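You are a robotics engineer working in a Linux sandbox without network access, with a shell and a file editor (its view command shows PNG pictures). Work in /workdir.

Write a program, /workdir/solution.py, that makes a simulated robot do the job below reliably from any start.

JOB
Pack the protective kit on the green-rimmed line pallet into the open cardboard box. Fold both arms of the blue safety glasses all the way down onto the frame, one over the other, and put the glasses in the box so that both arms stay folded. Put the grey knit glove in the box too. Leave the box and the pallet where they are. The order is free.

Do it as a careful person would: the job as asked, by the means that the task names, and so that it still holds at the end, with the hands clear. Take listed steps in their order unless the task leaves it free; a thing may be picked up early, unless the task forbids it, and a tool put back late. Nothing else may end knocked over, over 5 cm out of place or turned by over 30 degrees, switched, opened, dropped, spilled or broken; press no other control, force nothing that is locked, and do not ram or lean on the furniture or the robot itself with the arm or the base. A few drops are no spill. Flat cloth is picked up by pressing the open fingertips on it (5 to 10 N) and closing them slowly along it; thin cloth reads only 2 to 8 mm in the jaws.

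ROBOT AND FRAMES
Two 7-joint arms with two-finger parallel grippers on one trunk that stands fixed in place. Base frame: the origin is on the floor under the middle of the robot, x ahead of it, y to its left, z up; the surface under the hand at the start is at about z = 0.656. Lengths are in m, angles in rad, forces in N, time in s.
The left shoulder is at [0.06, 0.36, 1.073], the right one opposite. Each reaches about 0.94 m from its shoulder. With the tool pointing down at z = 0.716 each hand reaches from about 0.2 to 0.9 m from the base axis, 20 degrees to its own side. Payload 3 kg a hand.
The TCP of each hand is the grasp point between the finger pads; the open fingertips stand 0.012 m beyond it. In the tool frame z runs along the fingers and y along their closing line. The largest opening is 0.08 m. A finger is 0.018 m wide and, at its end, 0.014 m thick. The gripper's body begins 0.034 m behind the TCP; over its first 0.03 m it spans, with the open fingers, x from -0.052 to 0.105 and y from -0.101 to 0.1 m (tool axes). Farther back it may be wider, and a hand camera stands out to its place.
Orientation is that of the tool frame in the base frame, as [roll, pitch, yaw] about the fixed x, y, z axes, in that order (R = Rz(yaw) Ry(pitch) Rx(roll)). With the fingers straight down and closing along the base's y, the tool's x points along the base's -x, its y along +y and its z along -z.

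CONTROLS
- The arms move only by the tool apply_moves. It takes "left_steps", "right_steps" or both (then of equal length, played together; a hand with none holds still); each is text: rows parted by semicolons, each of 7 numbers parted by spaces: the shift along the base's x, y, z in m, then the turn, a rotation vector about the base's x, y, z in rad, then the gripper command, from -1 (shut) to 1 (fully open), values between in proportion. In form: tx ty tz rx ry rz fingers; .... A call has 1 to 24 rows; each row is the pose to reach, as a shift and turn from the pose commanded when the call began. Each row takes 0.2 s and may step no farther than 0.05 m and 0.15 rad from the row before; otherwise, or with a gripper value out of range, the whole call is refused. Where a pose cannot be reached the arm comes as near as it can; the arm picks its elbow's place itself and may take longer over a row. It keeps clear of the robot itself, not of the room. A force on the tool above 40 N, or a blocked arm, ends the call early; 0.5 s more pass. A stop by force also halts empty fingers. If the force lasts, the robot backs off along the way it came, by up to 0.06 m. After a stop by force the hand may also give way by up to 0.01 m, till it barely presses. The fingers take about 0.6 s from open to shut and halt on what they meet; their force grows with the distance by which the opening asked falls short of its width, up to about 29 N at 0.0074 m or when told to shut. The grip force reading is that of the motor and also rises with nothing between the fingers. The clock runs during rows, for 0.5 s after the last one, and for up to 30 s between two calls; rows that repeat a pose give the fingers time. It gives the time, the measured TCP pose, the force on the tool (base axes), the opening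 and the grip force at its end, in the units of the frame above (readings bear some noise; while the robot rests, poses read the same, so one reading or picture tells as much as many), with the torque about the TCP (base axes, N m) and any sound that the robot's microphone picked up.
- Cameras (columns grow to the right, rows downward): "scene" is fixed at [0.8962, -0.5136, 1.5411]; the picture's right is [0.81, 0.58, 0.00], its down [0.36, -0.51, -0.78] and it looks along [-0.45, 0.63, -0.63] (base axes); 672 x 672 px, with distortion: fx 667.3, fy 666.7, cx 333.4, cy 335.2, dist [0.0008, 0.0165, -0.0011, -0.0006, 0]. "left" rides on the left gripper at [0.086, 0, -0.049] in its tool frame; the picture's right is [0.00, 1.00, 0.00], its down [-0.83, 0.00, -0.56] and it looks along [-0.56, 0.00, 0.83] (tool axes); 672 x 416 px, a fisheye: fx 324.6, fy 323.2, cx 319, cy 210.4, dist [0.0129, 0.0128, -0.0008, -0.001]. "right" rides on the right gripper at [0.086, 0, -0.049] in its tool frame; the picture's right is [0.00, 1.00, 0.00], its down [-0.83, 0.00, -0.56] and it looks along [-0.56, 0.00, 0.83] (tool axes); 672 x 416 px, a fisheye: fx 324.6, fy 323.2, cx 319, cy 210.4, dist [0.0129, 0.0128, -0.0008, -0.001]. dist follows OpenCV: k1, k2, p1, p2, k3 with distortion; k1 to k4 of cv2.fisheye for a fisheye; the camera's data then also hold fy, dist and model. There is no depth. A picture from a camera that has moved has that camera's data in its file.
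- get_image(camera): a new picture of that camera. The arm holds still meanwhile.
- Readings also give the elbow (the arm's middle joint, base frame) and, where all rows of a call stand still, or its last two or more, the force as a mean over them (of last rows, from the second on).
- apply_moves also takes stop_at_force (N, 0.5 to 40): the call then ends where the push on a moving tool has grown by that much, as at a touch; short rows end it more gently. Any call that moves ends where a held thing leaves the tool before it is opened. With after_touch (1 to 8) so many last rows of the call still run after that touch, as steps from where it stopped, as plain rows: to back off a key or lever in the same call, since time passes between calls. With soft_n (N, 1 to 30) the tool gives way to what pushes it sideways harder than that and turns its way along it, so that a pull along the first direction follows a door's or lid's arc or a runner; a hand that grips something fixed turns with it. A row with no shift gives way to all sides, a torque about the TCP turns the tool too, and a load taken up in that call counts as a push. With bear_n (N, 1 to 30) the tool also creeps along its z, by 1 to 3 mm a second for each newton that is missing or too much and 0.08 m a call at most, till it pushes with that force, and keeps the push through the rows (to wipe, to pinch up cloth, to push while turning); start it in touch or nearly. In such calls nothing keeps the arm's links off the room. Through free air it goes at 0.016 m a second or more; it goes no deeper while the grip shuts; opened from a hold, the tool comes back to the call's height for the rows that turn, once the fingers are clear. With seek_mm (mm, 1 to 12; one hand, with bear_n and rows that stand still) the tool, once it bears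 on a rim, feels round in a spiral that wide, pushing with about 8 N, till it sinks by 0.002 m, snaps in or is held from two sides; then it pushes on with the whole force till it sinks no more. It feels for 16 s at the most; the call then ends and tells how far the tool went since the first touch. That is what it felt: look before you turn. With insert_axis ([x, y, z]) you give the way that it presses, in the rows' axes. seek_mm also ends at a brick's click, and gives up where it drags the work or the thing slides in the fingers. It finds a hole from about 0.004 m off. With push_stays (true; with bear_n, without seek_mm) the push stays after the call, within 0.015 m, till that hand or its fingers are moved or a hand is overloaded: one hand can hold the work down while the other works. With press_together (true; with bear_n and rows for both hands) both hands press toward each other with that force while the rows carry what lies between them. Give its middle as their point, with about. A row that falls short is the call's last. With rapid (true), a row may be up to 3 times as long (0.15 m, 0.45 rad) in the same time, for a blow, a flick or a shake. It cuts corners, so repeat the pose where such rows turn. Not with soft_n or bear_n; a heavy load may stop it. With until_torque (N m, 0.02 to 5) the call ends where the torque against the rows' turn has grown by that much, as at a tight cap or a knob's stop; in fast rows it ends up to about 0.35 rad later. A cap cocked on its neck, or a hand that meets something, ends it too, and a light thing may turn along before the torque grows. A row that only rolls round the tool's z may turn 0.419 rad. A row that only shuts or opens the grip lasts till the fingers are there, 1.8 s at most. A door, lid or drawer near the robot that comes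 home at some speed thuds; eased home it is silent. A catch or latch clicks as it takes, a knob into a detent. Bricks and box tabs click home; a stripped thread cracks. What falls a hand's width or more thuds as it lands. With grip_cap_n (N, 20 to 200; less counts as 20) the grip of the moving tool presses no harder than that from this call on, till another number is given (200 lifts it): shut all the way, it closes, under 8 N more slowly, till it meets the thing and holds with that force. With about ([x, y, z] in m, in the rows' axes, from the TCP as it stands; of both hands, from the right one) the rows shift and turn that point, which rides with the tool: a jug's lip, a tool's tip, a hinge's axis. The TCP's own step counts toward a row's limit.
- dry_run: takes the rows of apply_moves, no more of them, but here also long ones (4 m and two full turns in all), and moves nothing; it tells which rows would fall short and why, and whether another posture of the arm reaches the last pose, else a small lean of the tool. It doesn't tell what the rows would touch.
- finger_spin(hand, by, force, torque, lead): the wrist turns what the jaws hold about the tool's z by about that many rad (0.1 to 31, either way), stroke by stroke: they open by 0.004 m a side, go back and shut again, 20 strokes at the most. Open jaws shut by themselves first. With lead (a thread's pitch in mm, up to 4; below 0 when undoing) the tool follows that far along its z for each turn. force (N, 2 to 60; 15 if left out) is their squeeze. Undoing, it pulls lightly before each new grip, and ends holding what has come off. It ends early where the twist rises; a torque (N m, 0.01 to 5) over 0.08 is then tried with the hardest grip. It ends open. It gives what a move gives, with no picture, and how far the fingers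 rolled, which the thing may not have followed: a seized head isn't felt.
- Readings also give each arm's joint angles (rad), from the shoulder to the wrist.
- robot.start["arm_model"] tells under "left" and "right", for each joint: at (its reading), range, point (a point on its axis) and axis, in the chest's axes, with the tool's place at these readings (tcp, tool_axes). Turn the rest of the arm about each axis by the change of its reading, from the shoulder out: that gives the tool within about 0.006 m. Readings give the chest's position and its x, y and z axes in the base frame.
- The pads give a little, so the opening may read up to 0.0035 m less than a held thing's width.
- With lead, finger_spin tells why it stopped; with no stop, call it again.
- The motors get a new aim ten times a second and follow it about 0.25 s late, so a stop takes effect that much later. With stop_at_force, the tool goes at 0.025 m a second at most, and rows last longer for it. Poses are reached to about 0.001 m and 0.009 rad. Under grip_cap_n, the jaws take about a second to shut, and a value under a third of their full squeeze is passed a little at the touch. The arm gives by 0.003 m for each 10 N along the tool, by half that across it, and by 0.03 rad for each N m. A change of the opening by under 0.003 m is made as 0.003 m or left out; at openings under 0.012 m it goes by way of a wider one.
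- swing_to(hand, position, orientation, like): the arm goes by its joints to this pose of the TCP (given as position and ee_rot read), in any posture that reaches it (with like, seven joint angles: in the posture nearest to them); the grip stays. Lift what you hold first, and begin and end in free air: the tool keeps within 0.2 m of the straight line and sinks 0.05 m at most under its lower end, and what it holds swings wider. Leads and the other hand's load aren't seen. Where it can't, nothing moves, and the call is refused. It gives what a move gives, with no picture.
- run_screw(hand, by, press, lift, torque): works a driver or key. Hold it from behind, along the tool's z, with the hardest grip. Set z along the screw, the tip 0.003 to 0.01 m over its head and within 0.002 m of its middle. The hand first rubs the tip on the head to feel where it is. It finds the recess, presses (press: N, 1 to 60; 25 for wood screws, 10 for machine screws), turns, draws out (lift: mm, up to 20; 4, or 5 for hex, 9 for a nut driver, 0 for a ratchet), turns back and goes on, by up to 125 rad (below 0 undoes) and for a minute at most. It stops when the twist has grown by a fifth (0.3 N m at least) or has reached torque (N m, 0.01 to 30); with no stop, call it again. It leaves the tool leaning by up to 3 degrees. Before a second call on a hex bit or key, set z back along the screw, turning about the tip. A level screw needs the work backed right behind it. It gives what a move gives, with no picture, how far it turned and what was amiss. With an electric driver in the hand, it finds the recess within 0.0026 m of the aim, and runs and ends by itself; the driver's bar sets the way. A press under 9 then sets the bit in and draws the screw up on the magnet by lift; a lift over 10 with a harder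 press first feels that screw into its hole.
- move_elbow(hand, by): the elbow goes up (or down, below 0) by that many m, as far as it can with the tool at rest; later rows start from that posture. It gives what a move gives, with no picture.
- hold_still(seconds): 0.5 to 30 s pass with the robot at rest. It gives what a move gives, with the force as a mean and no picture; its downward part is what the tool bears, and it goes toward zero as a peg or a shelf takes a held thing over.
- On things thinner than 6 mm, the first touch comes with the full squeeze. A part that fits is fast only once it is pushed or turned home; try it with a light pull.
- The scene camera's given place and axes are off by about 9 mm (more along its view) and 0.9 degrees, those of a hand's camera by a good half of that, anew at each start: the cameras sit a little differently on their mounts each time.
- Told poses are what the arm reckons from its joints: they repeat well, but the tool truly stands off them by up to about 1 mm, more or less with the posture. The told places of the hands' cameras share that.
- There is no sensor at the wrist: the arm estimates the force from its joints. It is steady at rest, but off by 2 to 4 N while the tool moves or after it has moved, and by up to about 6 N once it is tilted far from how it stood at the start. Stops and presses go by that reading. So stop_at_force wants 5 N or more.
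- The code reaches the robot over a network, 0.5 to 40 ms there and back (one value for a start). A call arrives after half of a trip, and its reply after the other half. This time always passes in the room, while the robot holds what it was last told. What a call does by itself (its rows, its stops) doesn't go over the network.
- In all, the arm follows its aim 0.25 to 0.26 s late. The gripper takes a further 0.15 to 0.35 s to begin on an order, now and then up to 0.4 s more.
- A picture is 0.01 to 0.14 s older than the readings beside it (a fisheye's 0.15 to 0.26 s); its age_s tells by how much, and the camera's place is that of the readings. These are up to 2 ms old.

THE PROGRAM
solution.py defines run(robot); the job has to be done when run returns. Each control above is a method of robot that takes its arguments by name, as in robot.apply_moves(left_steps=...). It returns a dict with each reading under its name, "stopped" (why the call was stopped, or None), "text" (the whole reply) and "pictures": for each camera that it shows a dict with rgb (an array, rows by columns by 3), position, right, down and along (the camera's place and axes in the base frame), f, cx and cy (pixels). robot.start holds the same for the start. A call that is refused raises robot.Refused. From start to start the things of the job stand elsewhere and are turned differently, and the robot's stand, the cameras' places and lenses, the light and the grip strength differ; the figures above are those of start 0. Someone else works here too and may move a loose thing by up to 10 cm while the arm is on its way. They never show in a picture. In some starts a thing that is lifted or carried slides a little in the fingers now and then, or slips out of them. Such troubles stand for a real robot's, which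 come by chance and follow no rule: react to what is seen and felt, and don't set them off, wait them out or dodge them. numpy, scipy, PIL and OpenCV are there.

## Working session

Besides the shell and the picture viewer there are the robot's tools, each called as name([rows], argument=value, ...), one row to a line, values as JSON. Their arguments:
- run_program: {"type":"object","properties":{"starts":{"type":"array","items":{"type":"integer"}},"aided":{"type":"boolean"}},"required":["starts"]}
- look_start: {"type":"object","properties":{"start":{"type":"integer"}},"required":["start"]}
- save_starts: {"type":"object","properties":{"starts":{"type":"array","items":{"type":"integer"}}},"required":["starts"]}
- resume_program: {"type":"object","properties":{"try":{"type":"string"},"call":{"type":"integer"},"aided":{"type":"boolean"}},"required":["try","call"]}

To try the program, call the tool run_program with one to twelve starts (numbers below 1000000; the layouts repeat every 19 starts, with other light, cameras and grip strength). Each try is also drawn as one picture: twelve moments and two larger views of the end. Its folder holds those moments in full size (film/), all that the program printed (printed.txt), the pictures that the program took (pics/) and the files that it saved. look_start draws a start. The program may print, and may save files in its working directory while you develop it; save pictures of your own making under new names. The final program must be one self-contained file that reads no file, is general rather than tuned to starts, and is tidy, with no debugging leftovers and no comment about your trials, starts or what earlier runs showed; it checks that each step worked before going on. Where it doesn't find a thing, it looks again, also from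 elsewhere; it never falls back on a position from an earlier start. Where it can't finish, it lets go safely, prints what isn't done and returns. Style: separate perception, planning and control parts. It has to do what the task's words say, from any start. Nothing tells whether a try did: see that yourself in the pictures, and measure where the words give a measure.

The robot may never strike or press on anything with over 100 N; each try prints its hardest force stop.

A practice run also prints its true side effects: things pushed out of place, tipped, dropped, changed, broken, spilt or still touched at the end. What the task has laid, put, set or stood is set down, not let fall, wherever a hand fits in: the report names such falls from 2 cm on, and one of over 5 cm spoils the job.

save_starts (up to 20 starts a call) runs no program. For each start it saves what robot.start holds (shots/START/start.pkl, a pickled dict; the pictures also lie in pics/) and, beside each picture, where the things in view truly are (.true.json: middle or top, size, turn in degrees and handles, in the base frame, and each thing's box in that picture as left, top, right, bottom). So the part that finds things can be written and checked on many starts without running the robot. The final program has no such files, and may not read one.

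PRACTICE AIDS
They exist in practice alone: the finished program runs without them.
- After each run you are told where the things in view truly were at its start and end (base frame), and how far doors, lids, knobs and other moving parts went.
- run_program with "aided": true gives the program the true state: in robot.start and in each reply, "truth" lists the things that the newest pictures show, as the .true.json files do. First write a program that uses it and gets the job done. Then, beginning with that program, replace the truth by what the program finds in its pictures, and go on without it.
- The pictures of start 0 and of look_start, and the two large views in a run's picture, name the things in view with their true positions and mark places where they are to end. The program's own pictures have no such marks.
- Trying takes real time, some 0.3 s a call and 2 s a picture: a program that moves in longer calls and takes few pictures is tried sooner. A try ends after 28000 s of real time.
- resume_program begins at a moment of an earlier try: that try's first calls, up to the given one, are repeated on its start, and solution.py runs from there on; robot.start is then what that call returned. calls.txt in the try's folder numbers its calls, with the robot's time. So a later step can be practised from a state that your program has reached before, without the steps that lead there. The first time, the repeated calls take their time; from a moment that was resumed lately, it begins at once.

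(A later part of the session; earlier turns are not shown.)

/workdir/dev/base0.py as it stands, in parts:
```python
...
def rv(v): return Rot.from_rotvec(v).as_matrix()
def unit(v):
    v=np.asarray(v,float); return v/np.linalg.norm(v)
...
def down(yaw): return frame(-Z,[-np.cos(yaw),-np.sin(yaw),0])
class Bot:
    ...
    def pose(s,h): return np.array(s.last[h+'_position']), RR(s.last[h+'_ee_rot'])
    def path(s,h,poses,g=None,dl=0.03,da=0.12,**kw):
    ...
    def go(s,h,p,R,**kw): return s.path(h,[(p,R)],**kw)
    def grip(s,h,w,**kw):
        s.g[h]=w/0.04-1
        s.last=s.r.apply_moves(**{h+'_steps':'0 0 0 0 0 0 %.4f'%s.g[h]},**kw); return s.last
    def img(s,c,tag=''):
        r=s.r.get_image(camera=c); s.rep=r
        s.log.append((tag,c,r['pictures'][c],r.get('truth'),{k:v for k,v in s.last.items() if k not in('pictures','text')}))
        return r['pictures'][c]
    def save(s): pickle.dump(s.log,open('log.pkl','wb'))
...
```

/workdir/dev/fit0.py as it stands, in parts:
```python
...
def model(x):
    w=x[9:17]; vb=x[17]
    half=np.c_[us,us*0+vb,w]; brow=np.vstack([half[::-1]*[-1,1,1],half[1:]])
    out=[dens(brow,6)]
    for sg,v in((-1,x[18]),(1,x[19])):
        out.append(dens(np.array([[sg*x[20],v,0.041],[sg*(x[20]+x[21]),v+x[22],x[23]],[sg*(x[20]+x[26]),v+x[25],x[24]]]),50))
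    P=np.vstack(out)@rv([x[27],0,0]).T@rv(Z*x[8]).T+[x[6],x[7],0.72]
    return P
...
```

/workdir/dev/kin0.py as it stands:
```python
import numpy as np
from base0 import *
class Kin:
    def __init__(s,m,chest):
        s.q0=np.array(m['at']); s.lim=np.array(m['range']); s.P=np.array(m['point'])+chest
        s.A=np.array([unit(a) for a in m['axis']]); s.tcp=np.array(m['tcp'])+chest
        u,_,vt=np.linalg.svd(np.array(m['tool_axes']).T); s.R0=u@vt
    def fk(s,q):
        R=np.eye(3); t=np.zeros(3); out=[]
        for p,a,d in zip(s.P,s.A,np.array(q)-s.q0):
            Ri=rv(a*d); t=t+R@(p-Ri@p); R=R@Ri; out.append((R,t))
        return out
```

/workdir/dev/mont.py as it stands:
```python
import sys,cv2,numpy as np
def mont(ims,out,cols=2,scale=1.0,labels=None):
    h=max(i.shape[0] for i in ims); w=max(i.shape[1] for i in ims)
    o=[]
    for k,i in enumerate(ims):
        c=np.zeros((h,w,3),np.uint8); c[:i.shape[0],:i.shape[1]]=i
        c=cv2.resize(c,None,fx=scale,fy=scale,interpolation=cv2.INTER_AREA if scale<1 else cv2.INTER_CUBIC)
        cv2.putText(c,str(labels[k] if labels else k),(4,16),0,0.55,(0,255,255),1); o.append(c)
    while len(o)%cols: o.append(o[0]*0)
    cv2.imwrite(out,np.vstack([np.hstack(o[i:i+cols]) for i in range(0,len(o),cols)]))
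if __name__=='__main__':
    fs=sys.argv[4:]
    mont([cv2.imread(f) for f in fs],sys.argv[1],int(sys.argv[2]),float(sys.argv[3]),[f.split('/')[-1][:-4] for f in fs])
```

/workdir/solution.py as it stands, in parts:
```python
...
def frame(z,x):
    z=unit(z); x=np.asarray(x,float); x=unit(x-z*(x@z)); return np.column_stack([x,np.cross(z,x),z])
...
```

View /workdir/tmp/a.png

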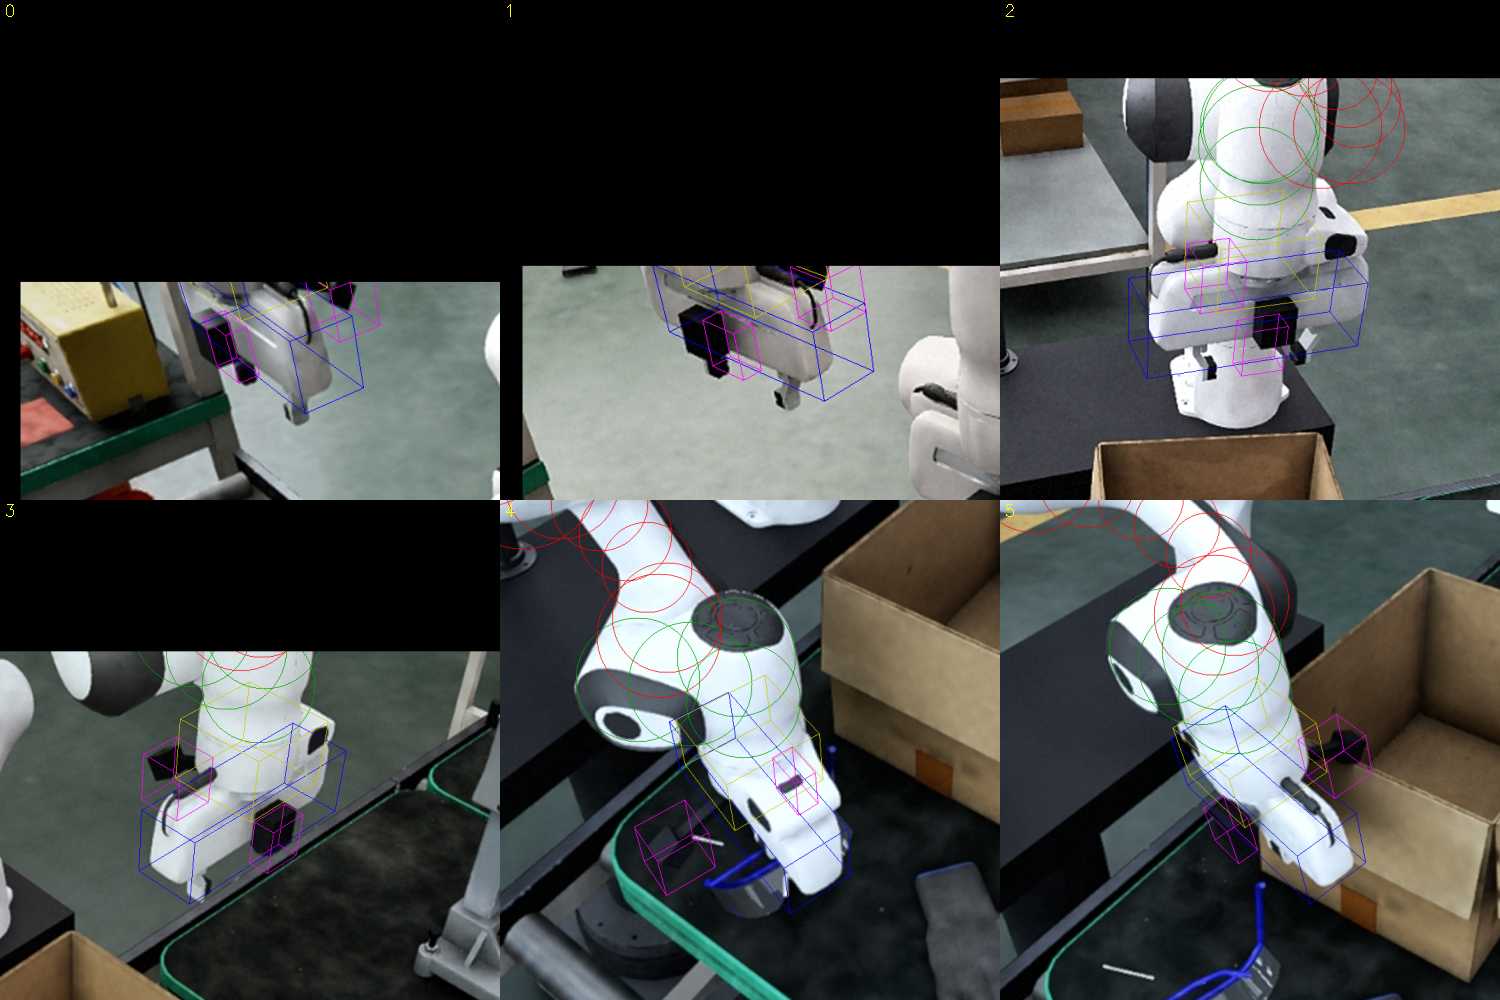

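```bash
cd /workdir; cat dev/base0.py > solution.py; cat >> solution.py <<'EOF'
def run(robot):
    b=Bot(robot); rs=np.random.RandomState(3); out=[]
    for h,sg in(('right',-1),('left',1)):
        for i in range(22):
            r=rs.uniform(0.38,0.78); a=rs.uniform(-0.2,0.5)*-sg
            p=np.array([0.06+r*np.cos(a),sg*0.36+r*np.sin(a),rs.uniform(1.05,1.15)])
            if h=='right' and i%2: p=np.array([rs.uniform(0.36,0.6),rs.uniform(-0.35,-0.28),rs.uniform(0.9,1.0)])
            yaw=rs.uniform(-1.0,1.4); t=rs.randn(3)*0.25*(i%3>0); t[2]=0
            R=rv(t)@down(yaw); q0=b.last[h+'_joint angles']; P0=b.pose(h)
            if h=='right' and i==0: b.go('left',[0.38,0.45,1.25],down(0))
            b.go(h,p,R); out.append((h,q0,P0,(p,R),b.last[h+'_joint angles'],b.pose(h)))
        b.go(h,[0.38,sg*0.45,1.25],down(0))
    pickle.dump(out,open('log.pkl','wb'))
EOF
```

```text
(no output)
```

run_program(starts=[0])

```text
start 0: the program ran to its end; ended at 107 s after 47 calls; force stops 0; side effects: none; picture: runs/005_start0/film.png
truly, at the start (base frame, m): glasses left arm middle [0.454, -0.209, 0.82], turned to 0.0 degrees (shut 0.0, open 88.0); glasses right arm middle [0.487, -0.069, 0.82], turned to 0.0 degrees (shut 0.0, open 88.0); safety glasses middle [0.485, -0.143, 0.74], turned 73.0 degrees; open carton top [0.538, 0.222, 0.726], turned 91.0 degrees; knit glove middle [0.688, -0.103, 0.733]; open cardboard box middle [0.541, 0.224, 0.84], turned 91.0 degrees
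truly, at the end (base frame, m): glasses left arm middle [0.454, -0.209, 0.82], turned to 0.0 degrees (shut 0.0, open 88.0); glasses right arm middle [0.487, -0.069, 0.82], turned to 0.0 degrees (shut 0.0, open 88.0); safety glasses middle [0.485, -0.143, 0.74], turned 73.0 degrees; open carton top [0.538, 0.222, 0.726], turned 91.0 degrees; knit glove middle [0.688, -0.103, 0.733]; open cardboard box middle [0.541, 0.224, 0.84], turned 91.0 degrees; split pin middle [0.375, -0.16, 0.721], turned 20.0 degrees; conveyor roller middle [0.645, -0.315, 0.637], turned to 0.0 degrees (shut 0.0, open 360.0); conveyor roller middle [0.645, -0.19, 0.637], turned to 0.0 degrees (shut 0.0, open 360.0); conveyor roller middle [0.645, -0.44, 0.637], turned to 0.0 degrees (shut 0.0, open 360.0); conveyor roller middle [0.645, -0.065, 0.637], turned to 0.0 degrees (shut 0.0, open 360.0)
truly, parts that move: glasses left arm turns from 0 (shut) to 88 (open) degrees: 0 at the start, 0 to 0 on the way, 0 at the end; glasses right arm turns from 0 (shut) to 88 (open) degrees: 0 at the start, 0 to 0 on the way, 0 at the end; conveyor roller turns from 0 (shut) to 360 (open) degrees: 0 at the start, 0 to 0 on the way, 0 at the end; conveyor roller turns from 0 (shut) to 360 (open) degrees: 0 at the start, 0 to 0 on the way, 0 at the end; conveyor roller turns from 0 (shut) to 360 (open) degrees: 0 at the start, 0 to 0 on the way, 0 at the end; conveyor roller turns from 0 (shut) to 360 (open) degrees: 0 at the start, 0 to 0 on the way, 0 at the end; conveyor roller turns from 0 (shut) to 360 (open) degrees: 0 at the start, 0 to 0 on the way, 0 at the end; conveyor roller turns from 0 (shut) to 360 (open) degrees: 0 at the start, 0 to 0 on the way, 0 at the end
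```

```bash
cd /workdir; cat > dev/iktest.py <<'EOF'
import pickle,sys,numpy as np
sys.path.insert(0,'dev')
from kin0 import *
np.set_printoptions(suppress=True,precision=2,linewidth=200)
d=pickle.load(open('shots/0/start.pkl','rb'))
KK={h:Kin(d['arm_model'][h],np.array(d['chest position'])) for h in('left','right')}
def sw(K,q):
    F=K.fk(q); w=F[4][0]@K.P[4]+F[4][1]; e=F[3][0]@K.P[3]+F[3][1]; sh=K.P[0]
    n=unit(w-sh); ee=e-sh-n*((e-sh)@n); up=unit(Z-n*n[2]); return np.arctan2(ee@np.cross(n,up),ee@up)
def ik(K,q,p,R):
    for it in range(4):
        F=K.fk(q); t=F[6][0]@K.tcp+F[6][1]; Rt=F[6][0]@K.R0
        J=np.array([np.r_[np.cross(f[0]@a,t-f[0]@pp-f[1]),f[0]@a] for f,a,pp in zip(F,K.A,K.P)]).T
        e=np.r_[p-t,Rot.from_matrix(R@Rt.T).as_rotvec()]
        q=np.clip(q+J.T@np.linalg.solve(J@J.T+1e-5*np.eye(6),e),K.lim[:,0],K.lim[:,1])
    return q
for h,q0,P0,P1,q1,P2 in pickle.load(open('runs/005_start0/log.pkl','rb'))[:32]:
    K=KK[h]; q=np.array(q0); w=Rot.from_matrix(P1[1]@P0[1].T).as_rotvec()
    for s in np.linspace(0,1,25)[1:]: q=ik(K,q,P0[0]+(P1[0]-P0[0])*s,rv(w*s)@P0[1])
    print(h[0],np.array(q1),'sw %.2f pred %.2f'%(sw(K,q1),sw(K,q)),'dq %.2f'%np.abs(q-q1).max(),'dp %.3f'%np.linalg.norm(P1[0]-P2[0]))
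EOF
python3 dev/iktest.py
```

```text
r [ 0.14  0.15  0.16  1.85 -0.02  1.14  0.09] sw 0.03 pred 0.03 dq 0.00 dp 0.001
r [-0.17 -0.5   0.41  3.01 -0.23  0.24  1.38] sw -0.19 pred -0.19 dq 0.01 dp 0.001
r [ 0.2  -0.19 -0.21  2.24  0.01  0.79 -0.06] sw 0.04 pred 0.04 dq 0.01 dp 0.001
r [ 0.29  0.07 -0.19  2.21  0.02  0.86 -0.94] sw -0.01 pred -0.01 dq 0.01 dp 0.000
r [ 0.41  0.08 -0.2   2.11 -0.67  0.48  1.2 ] sw -0.02 pred -0.02 dq 0.01 dp 0.001
r [ 0.42 -0.31 -0.28  2.74 -0.47  0.81  1.02] sw 0.09 pred 0.07 dq 0.04 dp 0.001
r [ 0.73 -0.48 -0.53  2.45 -0.27  1.13 -0.34] sw 0.29 pred 0.29 dq 0.00 dp 0.000
r [ 0.66 -0.06 -0.69  2.59  0.4   0.93  0.1 ] sw 0.04 pred 0.05 dq 0.04 dp 0.001
r [ 0.75  0.26 -0.67  1.78  0.21  0.9   0.85] sw -0.17 pred -0.16 dq 0.04 dp 0.000
r [ 0.62  0.06 -0.5   2.36  0.03  0.74 -0.93] sw -0.03 pred -0.03 dq 0.05 dp 0.001
r [ 0.63  0.65 -0.52  1.19  0.16  1.26 -0.15] sw -0.33 pred -0.31 dq 0.02 dp 0.000
r [ 0.34 -0.67  0.18  3.04  1.94 -0.09 -2.35] sw -0.12 pred 0.36 dq 3.83 dp 0.001
r [ 1.09 -0.4  -0.91  2.42  2.66 -0.57 -3.64] sw 0.34 pred 0.85 dq 0.93 dp 0.103
r [ 1.11 -0.37 -0.93  2.42  2.67 -0.57 -3.65] sw 0.33 pred 0.39 dq 0.96 dp 0.060
r [ 1.11 -0.37 -0.93  2.41  2.67 -0.57 -3.64] sw 0.32 pred 0.20 dq 0.86 dp 0.148
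r [ 1.17 -0.17 -1.03  2.3   2.87 -0.57 -3.53] sw 0.16 pred 0.23 dq 1.69 dp 0.106
r [ 1.32 -0.14 -1.19  2.24  2.88 -0.57 -3.43] sw 0.13 pred 0.34 dq 1.54 dp 0.266
r [ 1.02 -0.35 -0.58  2.58  2.45 -0.5  -2.84] sw 0.20 pred 0.18 dq 0.08 dp 0.001
r [ 1.23 -0.04 -0.85  2.24  2.85 -0.57 -3.  ] sw 0.04 pred 2.21 dq 3.34 dp 0.303
r [ 1.23 -0.04 -0.85  2.24  2.85 -0.57 -2.99] sw 0.03 pred 0.03 dq 1.04 dp 0.108
r [ 1.23 -0.02 -0.85  2.23  2.86 -0.57 -2.99] sw 0.02 pred 1.20 dq 5.06 dp 0.245
r [ 1.76 -0.09 -1.43  2.31  2.86 -0.57 -3.23] sw 0.09 pred 0.21 dq 2.64 dp 0.107
l [ 0.28 -0.4  -0.1   2.52 -0.04  1.02 -0.34] sw -0.05 pred -0.05 dq 0.01 dp 0.001
l [ 0.25 -0.05  0.08  2.15 -0.38  1.06  0.18] sw 0.00 pred 0.00 dq 0.01 dp 0.001
l [ 0.22 -0.33 -0.24  2.38 -0.07  0.97 -0.98] sw -0.09 pred -0.09 dq 0.01 dp 0.001
l [ 0.29  0.48 -0.12  1.28  0.06  1.4   0.12] sw 0.06 pred 0.07 dq 0.02 dp 0.001
l [ 0.23  0.04 -0.07  2.01  0.18  1.26 -0.38] sw 0.00 pred 0.00 dq 0.01 dp 0.001
l [ 0.1  -0.27 -0.2   2.27 -0.01  1.03  0.27] sw -0.06 pred -0.05 dq 0.05 dp 0.001
l [ 0.04 -0.   -0.24  2.06 -0.    1.09  0.5 ] sw -0.00 pred -0.00 dq 0.01 dp 0.001
l [ 0.14  0.3  -0.04  1.48  0.05  1.45 -0.49] sw 0.01 pred 0.01 dq 0.01 dp 0.001
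l [ 0.25 -0.1   0.04  2.2  -0.1   0.81  1.23] sw 0.00 pred 0.00 dq 0.01 dp 0.000
l [ 0.07  0.67 -0.04  1.13  0.03  1.34  0.74] sw 0.03 pred 0.03 dq 0.01 dp 0.001
```

```bash
cd /workdir
cat > dev/p1_geometry.py <<'EOF'
"""Fold the safety glasses and pack them, with the knit glove, into the open box.

The file has five parts: geometry, perception, planning, control and the job itself.
Lengths are in metres, angles in radians, and poses in the robot's base frame.
"""
from dataclasses import dataclass, field, replace
from itertools import product

import cv2
import numpy as np
from scipy.optimize import least_squares
from scipy.spatial import cKDTree
from scipy.spatial.transform import Rotation

# ======================================================================================
# Geometry: the shapes of the things and of the hand
# ======================================================================================

X, Y, Z = np.eye(3)
HANDS = ("right", "left")
FULL_OPENING = 0.08
FINGERTIP = 0.012                           # the fingertips stand this far beyond the TCP
CAMERA_IN_TOOL = np.array([0.086, 0.0, -0.049])
CAMERA_PITCH = 0.595                        # the hand camera's lean from the tool's z

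BOX_HEIGHT = 0.240
BOX_FLOOR = 0.006                           # thickness of the box's bottom
BOX_INNER = np.array([0.183, 0.138])        # half sizes
BOX_RIM = np.array([0.194, 0.149])
BOX_FLAPS = np.array([0.204, 0.159])
BOX_FLAP_HEIGHT = 0.105                     # lower edge of the flaps that hang outside


def unit(v):
    v = np.asarray(v, float)
    return v / np.linalg.norm(v, axis=-1, keepdims=True)


def turn(vector):
    """Rotation matrix of a rotation vector."""
    return Rotation.from_rotvec(vector).as_matrix()


def turn_between(start, end):
    """Rotation vector that takes one orientation to another."""
    return Rotation.from_matrix(end @ np.swapaxes(start, -1, -2)).as_rotvec()


def heading(angle):
    return np.array([np.cos(angle), np.sin(angle), 0.0])


def azimuth(v):
    return np.arctan2(v[..., 1], v[..., 0])


def wrap(angle):
    return (angle + np.pi) % (2 * np.pi) - np.pi


def tool_down(yaw, lean=0.0, toward=0.0):
    """Tool pointing down, its camera facing `yaw`, the wrist leaning by `lean` to `toward`."""
    upright = turn(Z * yaw) @ np.diag([-1.0, 1.0, -1.0])
    return turn(np.cross(Z, heading(toward)) * lean) @ upright


def resample(points, step):
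    """Evenly spaced points along a polyline."""
    points = np.asarray(points, float)
    length = np.r_[0, np.cumsum(np.linalg.norm(np.diff(points, axis=0), axis=1))]
    at = np.linspace(0, length[-1], int(np.ceil(length[-1] / step)) + 1)
    return np.column_stack([np.interp(at, length, column) for column in points.T])


def rectangle_distance(points, half):
    """Signed distance of 2D points from a centred rectangle."""
    gap = np.abs(points) - half
    return np.linalg.norm(np.maximum(gap, 0), axis=-1) + np.minimum(gap.max(axis=-1), 0)


@dataclass
class Box:
    """The open box: the middle of its underside and the heading of its long side."""
    origin: np.ndarray
    yaw: float

    @property
    def rim(self):
        return self.origin[2] + BOX_HEIGHT

    @property
    def floor(self):
        return self.origin[2] + BOX_FLOOR

    def local(self, points):
        return (np.asarray(points) - self.origin) @ turn(Z * self.yaw)

    def world(self, points):
        return np.asarray(points) @ turn(Z * self.yaw).T + self.origin

    def corners(self, half, height):
        return self.world([[a * half[0], b * half[1], height] for a, b in ((1, 1), (-1, 1), (-1, -1), (1, -1))])

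    def hull(self):
        return np.vstack([self.corners(BOX_RIM, BOX_HEIGHT), self.corners(BOX_FLAPS, BOX_FLAP_HEIGHT),
                          self.corners(BOX_RIM - 0.005, 0.0)])

    def contains(self, points, margin=0.0):
        local = self.local(points)
        return (rectangle_distance(local[..., :2], BOX_INNER) < -margin) & (local[..., 2] < BOX_HEIGHT)

    def wall_distance(self, points):
        local = self.local(points)
        flat = np.maximum(rectangle_distance(local[..., :2], BOX_FLAPS),
                          -rectangle_distance(local[..., :2], BOX_INNER))
        above = local[..., 2] - BOX_HEIGHT
        return np.hypot(np.maximum(flat, 0), np.maximum(above, 0)) + np.minimum(np.maximum(flat, above), 0)

    def hides(self, eye, points):
        """Whether a wall stands between the eye and each point."""
        eye, points = self.local(eye), self.local(points)
        hidden = np.zeros(points.shape[:-1], bool)
        for axis, side in product((0, 1), (-1, 1)):
            span = points[..., axis] - eye[..., axis]
            share = (side * BOX_RIM[axis] - eye[..., axis]) / np.where(np.abs(span) < 1e-9, 1e-9, span)
            hit = eye + share[..., None] * (points - eye)
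            hidden |= ((share > 0) & (share < 1) & (hit[..., 2] < BOX_HEIGHT)
                       & (np.abs(hit[..., 1 - axis]) < BOX_FLAPS[1 - axis]))
        return hidden
EOF
cat > dev/p3a_arm.py <<'EOF'


# ======================================================================================
# Planning: the arm's kinematics and body, and the search for clear tool paths
# ======================================================================================

def hand_spheres():
    """Spheres (x, y, z, radius) in the tool frame that fill the gripper's body and flange."""
    spheres = [(0, y, -0.053, 0.020) for y in np.linspace(-0.083, 0.083, 9)]
    spheres += [(0, y, -0.076, 0.031) for y in np.linspace(-0.073, 0.073, 7)]
    spheres += [(-0.038, y, z, 0.017) for y in (-0.009, 0.009) for z in (-0.056, -0.078)]
    spheres += [(0.090, 0, -0.062, 0.027), (0.062, 0, -0.080, 0.015), (0.040, 0, -0.090, 0.015)]
    spheres += [(0, 0, -0.125, 0.047), (0, 0, -0.160, 0.047), (0, 0.06, -0.125, 0.030), (0, -0.06, -0.125, 0.030)]
    return np.array(spheres)


def finger_spheres(opening):
    """Spheres in the tool frame that fill the fingers at this opening."""
    return np.array([(0, side * (opening / 2 + out), z, radius) for side in (-1, 1)
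                     for out, z, radius in ((0.007, 0.003, 0.009), (0.010, -0.012, 0.011), (0.014, -0.027, 0.013))])


class ArmModel:
    """One arm's kinematics and bulk. All methods work on many postures at once."""

    def __init__(self, model, chest):
        self.zero = np.array(model["at"])
        self.limits = np.array(model["range"])
        self.points = np.array(model["point"]) + chest
        self.axes = unit(model["axis"])
        self.tcp = np.array(model["tcp"]) + chest
        self.tool_axes = Rotation.from_matrix(np.array(model["tool_axes"]).T).as_matrix()
        self.cross = np.array([np.cross(np.eye(3), axis) for axis in self.axes])
        self.shoulder = self.points[0]
        self.link_spheres = self._link_spheres()

    def _link_spheres(self):
        """Spheres that fill the elbow, forearm and wrist, as {joint: (x, y, z, radius) rows}."""
        elbow, wrist, down = self.points[3], self.points[4], self.tool_axes[:, 2]
        ahead = self.points[6] - wrist
        ahead = unit(ahead - down * (ahead @ down))
        side = np.cross(down, ahead)
        along = self.axes[4] * np.sign(self.axes[4] @ (wrist - elbow))
        forearm = [(0.055, 0.0, 0.058), (0.082, 0.0, 0.054), (0.088, 0.05, 0.042), (0.084, 0.09, 0.042),
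                   (0.072, 0.13, 0.043), (0.045, 0.17, 0.048), (0.015, 0.21, 0.058), (0.0, 0.26, 0.062),
                   (0.0, 0.32, 0.065)]
        head = [(0.0, 0.0, 0.053), (0.045, 0.0, 0.053), (0.088, -0.035, 0.049), (0.088, 0.015, 0.049)]
        return {3: np.array([[*elbow, 0.09]]),
                4: np.array([[*(wrist + side * s - along * back), r] for s, back, r in forearm]),
                5: np.array([[*(wrist + ahead * a + down * d), r] for a, d, r in head])}

    def frames(self, joints):
        """Each link's rigid motion from the reference posture, as (rotations, shifts)."""
        rotation, shift, frames = np.eye(3)[None], np.zeros((1, 3)), []
        for point, cross, angle in zip(self.points, self.cross, (np.atleast_2d(joints) - self.zero).T):
            angle = angle[:, None, None]
            step = np.eye(3) + np.sin(angle) * cross + (1 - np.cos(angle)) * (cross @ cross)
            shift = shift + (rotation @ (point - step @ point)[..., None])[..., 0]
            rotation = rotation @ step
            frames.append((rotation, shift))
        return frames

    def tool(self, frames):
        rotation, shift = frames[6]
        return rotation @ self.tcp + shift, rotation @ self.tool_axes

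    def follow(self, joints, position, orientation, rounds=3, roll=None):
        """Move the joints to a tool pose by the least change, as the robot's controller does.

        With `roll`, the upper arm's roll joint is held at that angle instead.
        Returns the joints and how far the pose is missed.
        """
        joints = np.array(joints, float)
        if roll is not None:
            joints[:, 2] = roll
        for left in range(rounds, -1, -1):
            frames = self.frames(joints)
            tcp, axes = self.tool(frames)
            error = np.hstack([position - tcp, 0.2 * turn_between(axes, orientation)])
            if not left:
                return joints, np.linalg.norm(error, axis=1)
            spin = np.stack([r @ axis for (r, _), axis in zip(frames, self.axes)], axis=1)
            pivot = np.stack([r @ point + s for (r, s), point in zip(frames, self.points)], axis=1)
            jacobian = np.concatenate([np.cross(spin, tcp[:, None] - pivot), 0.2 * spin], axis=2)
            if roll is not None:
                jacobian[:, 2] = 0
            normal = jacobian.transpose(0, 2, 1) @ jacobian + 2e-5 * np.eye(6)
            step = (jacobian @ np.linalg.solve(normal, error[..., None]))[..., 0]
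            step *= np.minimum(1, 0.4 / (np.abs(step).max(axis=1, keepdims=True) + 1e-9))
            joints = np.clip(joints + step, *self.limits.T)

    def posture(self, position, orientation, roll=0.0):
        """The elbow-up posture, with an unflipped wrist, for each tool pose."""
        position, orientation = np.atleast_2d(position), np.reshape(orientation, (-1, 3, 3))
        seed = np.tile([0.0, 0.1, 0.0, 2.0, 0.0, 1.04, 0.0], (len(position), 1))
        seed[:, 0] = azimuth(position - self.shoulder) * np.sign(self.axes[0, 2])
        _, axes = self.tool(self.frames(seed))
        spin = turn_between(axes, orientation)[:, 2] * np.sign(self.axes[6, 2])
        middle = self.limits[6].mean()
        seed[:, 6] = np.clip(middle + wrap(spin - middle), *self.limits[6])
        return self.follow(seed, position, orientation, rounds=12, roll=roll)

    def slack(self, joints):
        """Distance from the nearest joint limit, counting a stretched elbow as one."""
        to_limits = np.minimum(joints - self.limits[:, 0], self.limits[:, 1] - joints).min(axis=1)
        return np.minimum(to_limits, joints[:, 3] - 0.5)

    def body(self, joints, extra):
        """Centres and radii of the arm's spheres; `extra` adds spheres in the tool frame."""
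        frames = self.frames(joints)
        tcp, axes = self.tool(frames)
        groups = [(spheres, *frames[joint]) for joint, spheres in self.link_spheres.items()]
        groups += [(HAND_SPHERES, axes, tcp), (extra, axes, tcp)]
        centres = [s[..., :3] @ rotation.transpose(0, 2, 1) + shift[:, None] for s, rotation, shift in groups]
        radii = [s[..., 3].reshape(-1, s.shape[-2])[0] for s, _, _ in groups]
        return np.concatenate(centres, axis=1), np.concatenate(radii)


HAND_SPHERES = hand_spheres()
EOF
cat > dev/common.py <<'EOF'
import pickle,json,sys,numpy as np,time
np.set_printoptions(suppress=True,precision=3,linewidth=200)
def start(s): return pickle.load(open(f'/workdir/shots/{s}/start.pkl','rb'))
def truth(s):
    T={}
    for c in ['left','right','scene']:
        for t in json.load(open(f'/workdir/shots/{s}/pics/000_{c}.true.json'))['things']: T[t['name']]=t
    return T
EOF
cat > dev/feas.py <<'EOF'
from common import *
exec(open('dev/p1_geometry.py').read()+open('dev/p3a_arm.py').read())
for s in range(19):
    d=start(s); T=truth(s); c=T['open carton']; box=Box(np.array([*c['top'][:2],0.72]),np.radians(c['yaw']))
    line=f'{s:2d} '
    for h in HANDS:
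        A=ArmModel(d['arm_model'][h],np.array(d['chest position'])); az=azimuth(box.origin-A.shoulder)
        C=[(a,b,box.yaw+y,l,az+t) for a in np.linspace(-.12,.12,7) for b in np.linspace(-.07,.07,5) for y in np.arange(4)*np.pi/2 for l,t in[(0,0),(.17,0),(.17,np.pi),(.17,1.57),(.17,-1.57),(.35,np.pi),(.35,0)]]
        P=box.world([[c[0],c[1],0] for c in C]); R=np.array([tool_down(*c[2:]) for c in C])
        res=[]
        for hz in(0.03,0.05,0.07,0.10):
            q,e=A.posture(P+Z*hz,R); cs,r=A.body(q,finger_spheres(0.06))
            cl=(box.wall_distance(cs)-r).min(1); ok=(e<0.002)&(A.slack(q)>0.05); cl[~ok]=-1
            i=cl.argmax(); res.append('%4.0f(%3d)'%(cl[i]*1000,(cl>0.015).sum()))
        line+=h[0]+' '+' '.join(res)+' | '
    print(line)
EOF
time python3 dev/feas.py
```

```text
 0 r   24(  9)   37( 16)   47( 34)   50( 58) | l   43( 17)   44( 33)   44( 53)   44( 88) | 
 1 r   -2(  0)    2(  0)   14(  0)   38( 13) | l   37(  6)   40( 24)   43( 48)   43( 83) | 
 2 r   26( 10)   30( 14)   35( 18)   39( 59) | l   34( 54)   34( 58)   42( 77)   51( 99) | 
 3 r  -42(  0)  -30(  0)  -16(  0)    8(  0) | l   25(  7)   36( 18)   49( 39)   51( 65) | 
 4 r   28(  6)   29( 17)   36( 23)   40( 63) | l   34( 48)   35( 51)   39( 70)   48( 86) | 
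 5 r   23(  3)   31(  5)   38( 26)   42( 56) | l   42( 46)   46( 67)   51( 80)   51(107) | 
 6 r  -27(  0)  -15(  0)    2(  0)   16(  3) | l   36( 22)   48( 47)   50( 67)   51( 91) | 
 7 r   40( 19)   44( 25)   47( 49)   49( 73) | l   39(  7)   42( 25)   43( 53)   43( 84) | 
 8 r   26(  8)   32( 13)   39( 18)   40( 63) | l   44( 56)   49( 73)   50( 85)   51(114) | 
 9 r   30( 15)   33( 16)   39( 26)   40( 73) | l   34( 48)   34( 53)   39( 65)   48( 83) | 
10 r   20(  2)   31(  9)   36(  9)   39( 51) | l   42( 60)   47( 78)   51( 87)   51(115) | 
11 r   24(  6)   31( 14)   36( 14)   39( 64) | l   47( 61)   48( 73)   48( 89)   52(111) | 
12 r   14(  0)   21(  2)   28(  2)   32( 25) | l   41( 56)   46( 76)   51( 79)   51(114) | 
13 r    3(  0)   10(  0)   22(  3)   37( 23) | l   39( 42)   42( 43)   49( 59)   49( 79) | 
14 r   27(  6)   28( 16)   36( 32)   40( 64) | l   39( 44)   39( 45)   46( 62)   49( 84) | 
15 r    4(  0)   11(  0)   22(  3)   38( 24) | l   34( 33)   39( 37)   47( 57)   48( 69) | 
16 r    6(  0)   23(  1)   29(  7)   33( 25) | l   41( 32)   45( 64)   51( 73)   51(111) | 
17 r    2(  0)   15(  1)   19(  1)   31( 13) | l   44( 53)   49( 74)   50( 83)   51(109) | 
18 r  -40(  0)  -23(  0)   -4(  0)   18(  2) | l   28(  7)   34(  8)   41( 36)   42( 75) | 
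real	0m8.654s
user	0m8.588s
sys	0m0.128s
```

```bash
cd /workdir
cat dev/base0.py > solution.py; cat >> solution.py <<'EOF'
def st(b,tag=''):
    b.img('scene',tag); T=truth(b.rep); g=T.get('safety glasses')
    print(tag,g and (g['centre'],g['yaw'],g['tilt']),[ T[n]['now'] for n in('glasses left arm','glasses right arm') if n in T],b.last['right_position'][2],b.last['right_gripper_width']); return g
def sg(b,tag=''):
    b.img('scene',tag); T=truth(b.rep); g=T.get('knit glove')
    print(tag,g and (g['centre'],g['top_z'],[c[2] for c in g['corners']]),b.last['right_wrist_force'],b.last['right_position'][2],b.last['right_gripper_width'],b.last['right_finger_force'])
def run(robot):
    b=Bot(robot); T=truth(robot.start); g=T['safety glasses']
    def fr(g):
        c=np.array(g['centre']); c[2]=0.72; y=np.radians(g['yaw']); G=rv(Z*y); return (lambda *p: c+G@np.array(p)),y
    W,y=fr(g)
    def arc(sg,v,angs,R,r=0.075):
        out=[]
        for a in angs:
            t=np.radians(a)
            e=np.array([-0.072+r*np.sin(t)-0.003*np.cos(t),0.041+r*np.cos(t)+0.003*np.sin(t)])
            out.append((W(sg*(e[0]-0.009),v,e[1]+0.012),R))
        return out
    R=down(y-np.pi/2); b.g['right']=0
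    b.path('right',[(W(0.071,0.02,0.25),R),(W(0.071,0.02,0.13),R)]); st(b,'at temple'); b.img('right')
    b.grip('right',0); st(b,'shut'); b.img('right')
    b.go('right',W(0.071,0.02,0.14),R,dl=0.005); st(b,'up'); b.go('right',W(0.071,-0.03,0.14),rv(Z*0.3)@R,dl=0.01); st(b,'over')
    b.go('right',W(0.071,-0.03,0.13),rv(Z*0.3)@R,dl=0.005); b.grip('right',0.04); b.go('right',W(0.071,-0.03,0.25),R); W,y=fr(st(b,'rel'))
    R=down(y)
    b.path('right',[(W(-0.1,0.013,0.25),R),(W(-0.1,0.013,0.128),R)],g=-1)
    b.path('right',arc(1,.013,list(range(-5,86,5))+[88],R),dl=0.007); W,y=fr(st(b))
    R2=down(y-np.pi)
    b.path('right',[(W(-0.02,0.013,0.2),R),(W(0.0,0.013,0.2),down(y-1.57)),(W(0.0,0.013,0.2),R2),(W(0.1,0.021,0.2),R2),(W(0.1,0.021,0.128),R2)])
    b.path('right',arc(-1,.021,list(range(-5,86,5))+[88],R2),dl=0.007); W,y=fr(st(b))
    b.path('right',[(W(0,0,0.1),R2),(W(0,0,0.1),down(y-1.57)),(W(-0.05,0,0.1),R)]); b.grip('right',0.07); b.img('right')
    for u,w in((-0.05,0.019),(-0.058,0.026)):
        b.go('right',W(u,0,0.1),R); b.go('right',W(u,0,w),R,dl=0.01); b.grip('right',0); st(b,'shut'); b.img('right')
        b.go('right',W(u,0,0.2),R,dl=0.02); st(b,'up'); b.img('right')
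        b.go('right',W(u,0,w+0.001),R,dl=0.01); b.grip('right',0.06); b.go('right',W(u,0,0.15),R); W,y=fr(st(b,'put')); b.grip('right',0.07)
    c=np.array(T['knit glove']['centre'])+[-0.0755,0.0555,0]; c[2]=0.72; a=np.radians(-41); R=down(a)
    for s in(0.055,):
        q=c+s*np.array([np.cos(a),np.sin(a),0])
        b.path('right',[(q+Z*0.18,R)],g=1); b.img('right'); sg(b)
        b.go('right',q+Z*0.016,R,dl=0.015); sg(b,'down')
        b.grip('right',0); sg(b,'shut'); b.img('right')
        for h in (0.06,0.15,0.25):
            b.go('right',q+Z*h,R,dl=0.015); sg(b,'lift')
        b.img('right')
        for h in (0.08,0.05,0.025):
            b.go('right',q+Z*h,R,dl=0.015); sg(b,'lower')
        b.grip('right',0.08); sg(b,'open'); b.go('right',q+Z*0.2,R); sg(b); b.img('right')
    b.save()
EOF
```

```text
(no output)
```

run_program(starts=[1], aided=true)

```text
start 1: the program ran to its end; ended at 96 s after 77 calls; force stops 0; side effects: none; picture: runs/006_start1/film.png
truly, at the start (base frame, m): glasses left arm middle [0.467, -0.288, 0.82], turned to 0.0 degrees (shut 0.0, open 88.0); glasses right arm middle [0.534, -0.161, 0.82], turned to 0.0 degrees (shut 0.0, open 88.0); safety glasses middle [0.513, -0.232, 0.74], turned 59.0 degrees; open carton top [0.647, 0.195, 0.726], turned -85.0 degrees; knit glove middle [0.688, -0.153, 0.733]; open cardboard box middle [0.644, 0.193, 0.84], turned -85.0 degrees
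truly, at the end (base frame, m): glasses left arm middle [0.573, -0.287, 0.763], turned to 88.0 degrees (shut 0.0, open 88.0); glasses right arm middle [0.567, -0.261, 0.763], turned to 88.0 degrees (shut 0.0, open 88.0); safety glasses middle [0.586, -0.276, 0.74], turned 85.0 degrees; open carton top [0.647, 0.189, 0.726], turned -85.0 degrees; knit glove middle [0.692, -0.154, 0.733]; open cardboard box middle [0.644, 0.187, 0.84], turned -85.0 degrees; first pallet turntable middle [0.645, 0.034, 0.708], turned to -0.0 degrees (shut 0.0, open 360.0); conveyor roller middle [0.645, -0.115, 0.637], turned to -13.4 degrees (shut 0.0, open 360.0); line pallet middle [0.645, 0.034, 0.672], turned 0.0 degrees; conveyor roller middle [0.645, -0.24, 0.637], turned to -13.4 degrees (shut 0.0, open 360.0); conveyor roller middle [0.645, 0.01, 0.637], turned to -13.4 degrees (shut 0.0, open 360.0); split pin middle [0.375, -0.216, 0.721], turned 20.0 degrees; conveyor roller middle [0.645, -0.365, 0.637], turned to 0.0 degrees (shut 0.0, open 360.0); conveyor roller middle [0.645, 0.135, 0.637], turned to -13.4 degrees (shut 0.0, open 360.0)
truly, parts that move: glasses left arm turns from 0 (shut) to 88 (open) degrees: 0 at the start, 0 to 88 on the way, 88 at the end; glasses right arm turns from 0 (shut) to 88 (open) degrees: 0 at the start, 0 to 88 on the way, 88 at the end; conveyor roller turns from 0 (shut) to 360 (open) degrees: 0 at the start, -13.7 to 0 on the way, -13.4 at the end; conveyor roller turns from 0 (shut) to 360 (open) degrees: 0 at the start, -13.7 to 0 on the way, -13.4 at the end; first pallet turntable turns from 0 (shut) to 360 (open) degrees: 0 at the start, 0 to 0 on the way, -0 at the end; conveyor roller turns from 0 (shut) to 360 (open) degrees: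 0 at the start, -13.7 to 0 on the way, -13.4 at the end; conveyor roller turns from 0 (shut) to 360 (open) degrees: 0 at the start, 0 to 0 on the way, 0 at the end; conveyor roller turns from 0 (shut) to 360 (open) degrees: 0 at the start, -13.7 to 0 on the way, -13.4 at the end
at temple ([0.513, -0.232, 0.74], 59.0, 0) [0.0, 0.0] 0.8499 0.04
shut ([0.514, -0.243, 0.747], 64.0, 6) [0.0, -0.0] 0.8496 0.0047
up ([0.514, -0.243, 0.757], 64.0, 5) [0.0, -0.0] 0.8603 0.0047
over ([0.582, -0.27, 0.757], 81.0, 5) [0.0, -0.0] 0.8602 0.0047
rel ([0.583, -0.272, 0.74], 80.0, 0) [0.0, 0.0] 0.9707 0.0396
 ([0.583, -0.272, 0.74], 80.0, 1) [88.0, -0.0] 0.7799 0.0
 ([0.582, -0.272, 0.74], 81.0, 0) [88.0, 88.0] 0.7793 0.0
shut ([0.583, -0.271, 0.74], 84.0, 1) [88.0, 88.0] 0.7389 0.0378
up ([0.584, -0.272, 0.921], 83.0, 1) [88.0, 88.0] 0.9198 0.0378
put ([0.583, -0.272, 0.74], 83.0, 0) [88.0, 88.0] 0.8697 0.0598
shut ([0.585, -0.271, 0.741], 85.0, 1) [88.0, 88.0] 0.7464 0.038
up ([0.584, -0.27, 0.914], 85.0, 1) [88.0, 88.0] 0.9197 0.038
put ([0.586, -0.27, 0.74], 85.0, 0) [88.0, 88.0] 0.8701 0.0599
 ([0.688, -0.153, 0.733], 0.749, [0.735, 0.731, 0.728, 0.736]) [-0.3, -0.5, -0.6] 0.8998 0.08 0.1
down ([0.689, -0.15, 0.738], 0.762, [0.734, 0.737, 0.746, 0.74]) [-0.1, 0.9, 2.9] 0.7376 0.08 0.5
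shut ([0.688, -0.152, 0.74], 0.768, [0.748, 0.743, 0.755, 0.741]) [2.7, 1.8, 7.6] 0.741 0.012 36.9
lift ([0.684, -0.157, 0.759], 0.795, [0.747, 0.776, 0.784, 0.732]) [0.2, 1.2, -1.0] 0.7747 0.0077 33.9
lift ([0.689, -0.154, 0.85], 0.885, [0.844, 0.873, 0.874, 0.814]) [-0.1, 0.4, -2.7] 0.8704 0.0072 32.0
lift ([0.689, -0.155, 0.95], 0.985, [0.943, 0.971, 0.974, 0.914]) [0.6, 0.3, -1.9] 0.9696 0.0072 31.5
lower ([0.688, -0.154, 0.781], 0.815, [0.774, 0.802, 0.804, 0.745]) [-1.1, 0.4, -0.3] 0.8005 0.0072 31.6
lower ([0.689, -0.154, 0.754], 0.788, [0.744, 0.771, 0.776, 0.73]) [0.1, -0.2, 0.2] 0.7694 0.0072 31.4
lower ([0.69, -0.155, 0.739], 0.767, [0.73, 0.752, 0.754, 0.734]) [-3.4, -0.7, 5.9] 0.7476 0.0072 31.8
open ([0.692, -0.154, 0.733], 0.749, [0.735, 0.732, 0.728, 0.736]) [-0.8, 1.1, -0.3] 0.7482 0.08 0.0
 ([0.692, -0.154, 0.733], 0.749, [0.735, 0.731, 0.728, 0.736]) [1.0, 0.2, -1.2] 0.9171 0.08 0.0
```

```bash
cd /workdir; python3 - <<'EOF'
import pickle,sys
sys.path.insert(0,'dev')
from mont import mont
L=pickle.load(open('runs/006_start1/log.pkl','rb'))
R=[l[2]['rgb'][:,:,::-1] for l in L if l[1]=='right']
S=[l[2]['rgb'][256:,:,::-1] for l in L if l[1]=='scene']
mont([R[i] for i in(0,1,2,3,4,6,7,8,9)]+[S[-9],S[-6],S[-3]],'tmp/a.png',3,0.75)
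EOF
```

```text
(no output)
```

View /workdir/tmp/a.png

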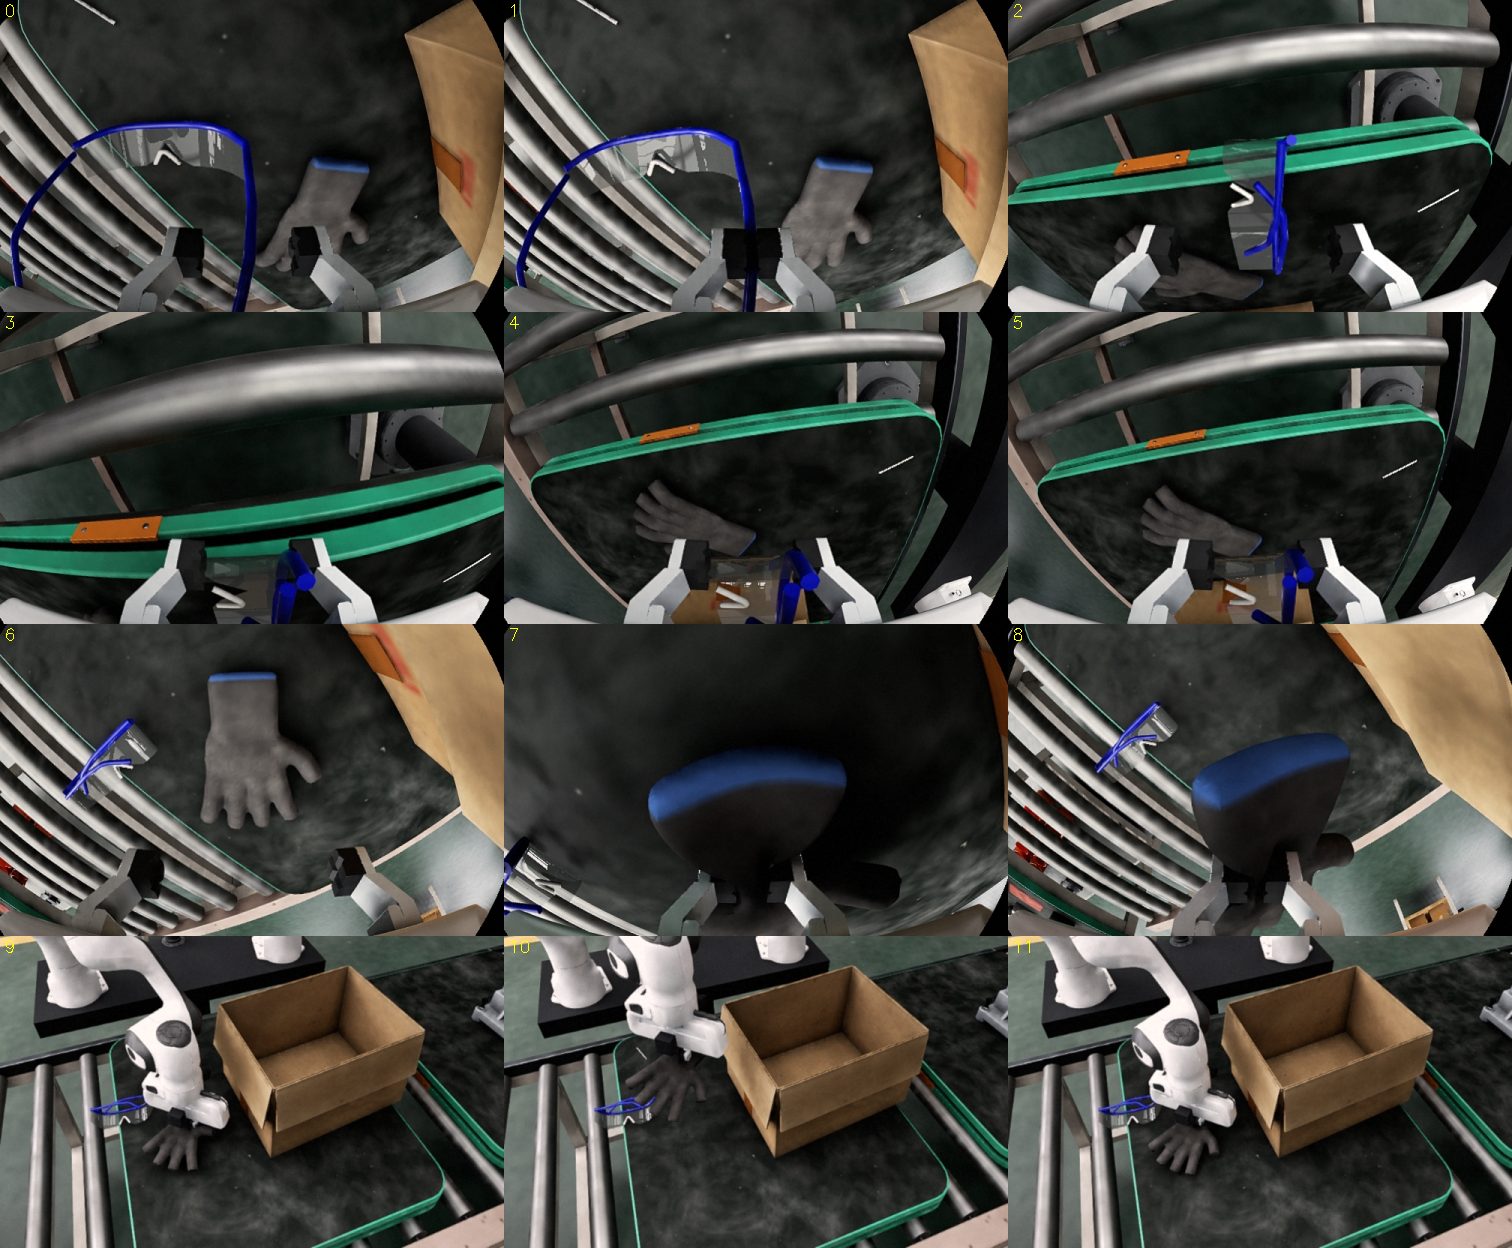

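```bash
cd /workdir
python3 - <<'EOF'
import pickle,sys,numpy as np
L=pickle.load(open('runs/006_start1/log.pkl','rb'))
print([ (l[0],[t['centre'][1] for t in l[3] if t['name']=='open cardboard box']) for l in L if l[1]=='scene'])
import cv2
for i,l in enumerate([l for l in L if l[1]=='right']):
    if i==6:
        p=l[2]
sys.path.insert(0,'dev')
from base0 import *
def proj(p,P):
    q=(P-p['position'])@np.column_stack([p['right'],p['down'],p['along']])
    r=np.hypot(q[...,0],q[...,1]); th=np.arctan2(r,q[...,2]); k=p['dist']
    td=th*(1+k[0]*th**2+k[1]*th**4+k[2]*th**6+k[3]*th**8)
    return (p['cx']+p['f']*td*q[...,0]/r).astype('f4'),(p['cy']+p['fy']*td*q[...,1]/r).astype('f4')
c=np.array([0.688-0.0755,-0.153+0.0555,0.735]); G=rv(Z*np.radians(-41))
a,b=np.meshgrid(np.arange(-.03,.22,.0005),np.arange(.11,-.09,-.0005))
im=cv2.remap(p['rgb'],*proj(p,np.stack([a,b,a*0],-1)@G.T+c),1)[:,:,::-1].copy()
im=cv2.convertScaleAbs(im,alpha=1.6)
for k in range(0,500,40): cv2.line(im,(k+20,0),(k+20,400),(0,120,120),1); cv2.putText(im,str((k+20)//2-30),(k+20,12),0,.35,(0,255,255))
for k in range(20,400,40): cv2.line(im,(0,k),(500,k),(0,120,120),1); cv2.putText(im,str(110-k//2),(0,k),0,.35,(0,255,255))
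cv2.imwrite('tmp/a.png',cv2.resize(im,None,fx=1.5,fy=1.5))
EOF
```

```text
[('at temple', [0.193]), ('shut', [0.193]), ('up', [0.193]), ('over', [0.193]), ('rel', [0.193]), ('', [0.193]), ('', [0.193]), ('shut', [0.193]), ('up', [0.193]), ('put', [0.193]), ('shut', [0.193]), ('up', [0.193]), ('put', [0.193]), ('', [0.193]), ('down', [0.193]), ('shut', [0.187]), ('lift', [0.187]), ('lift', [0.187]), ('lift', [0.187]), ('lower', [0.187]), ('lower', [0.187]), ('lower', [0.187]), ('open', [0.187]), ('', [0.187])]
```

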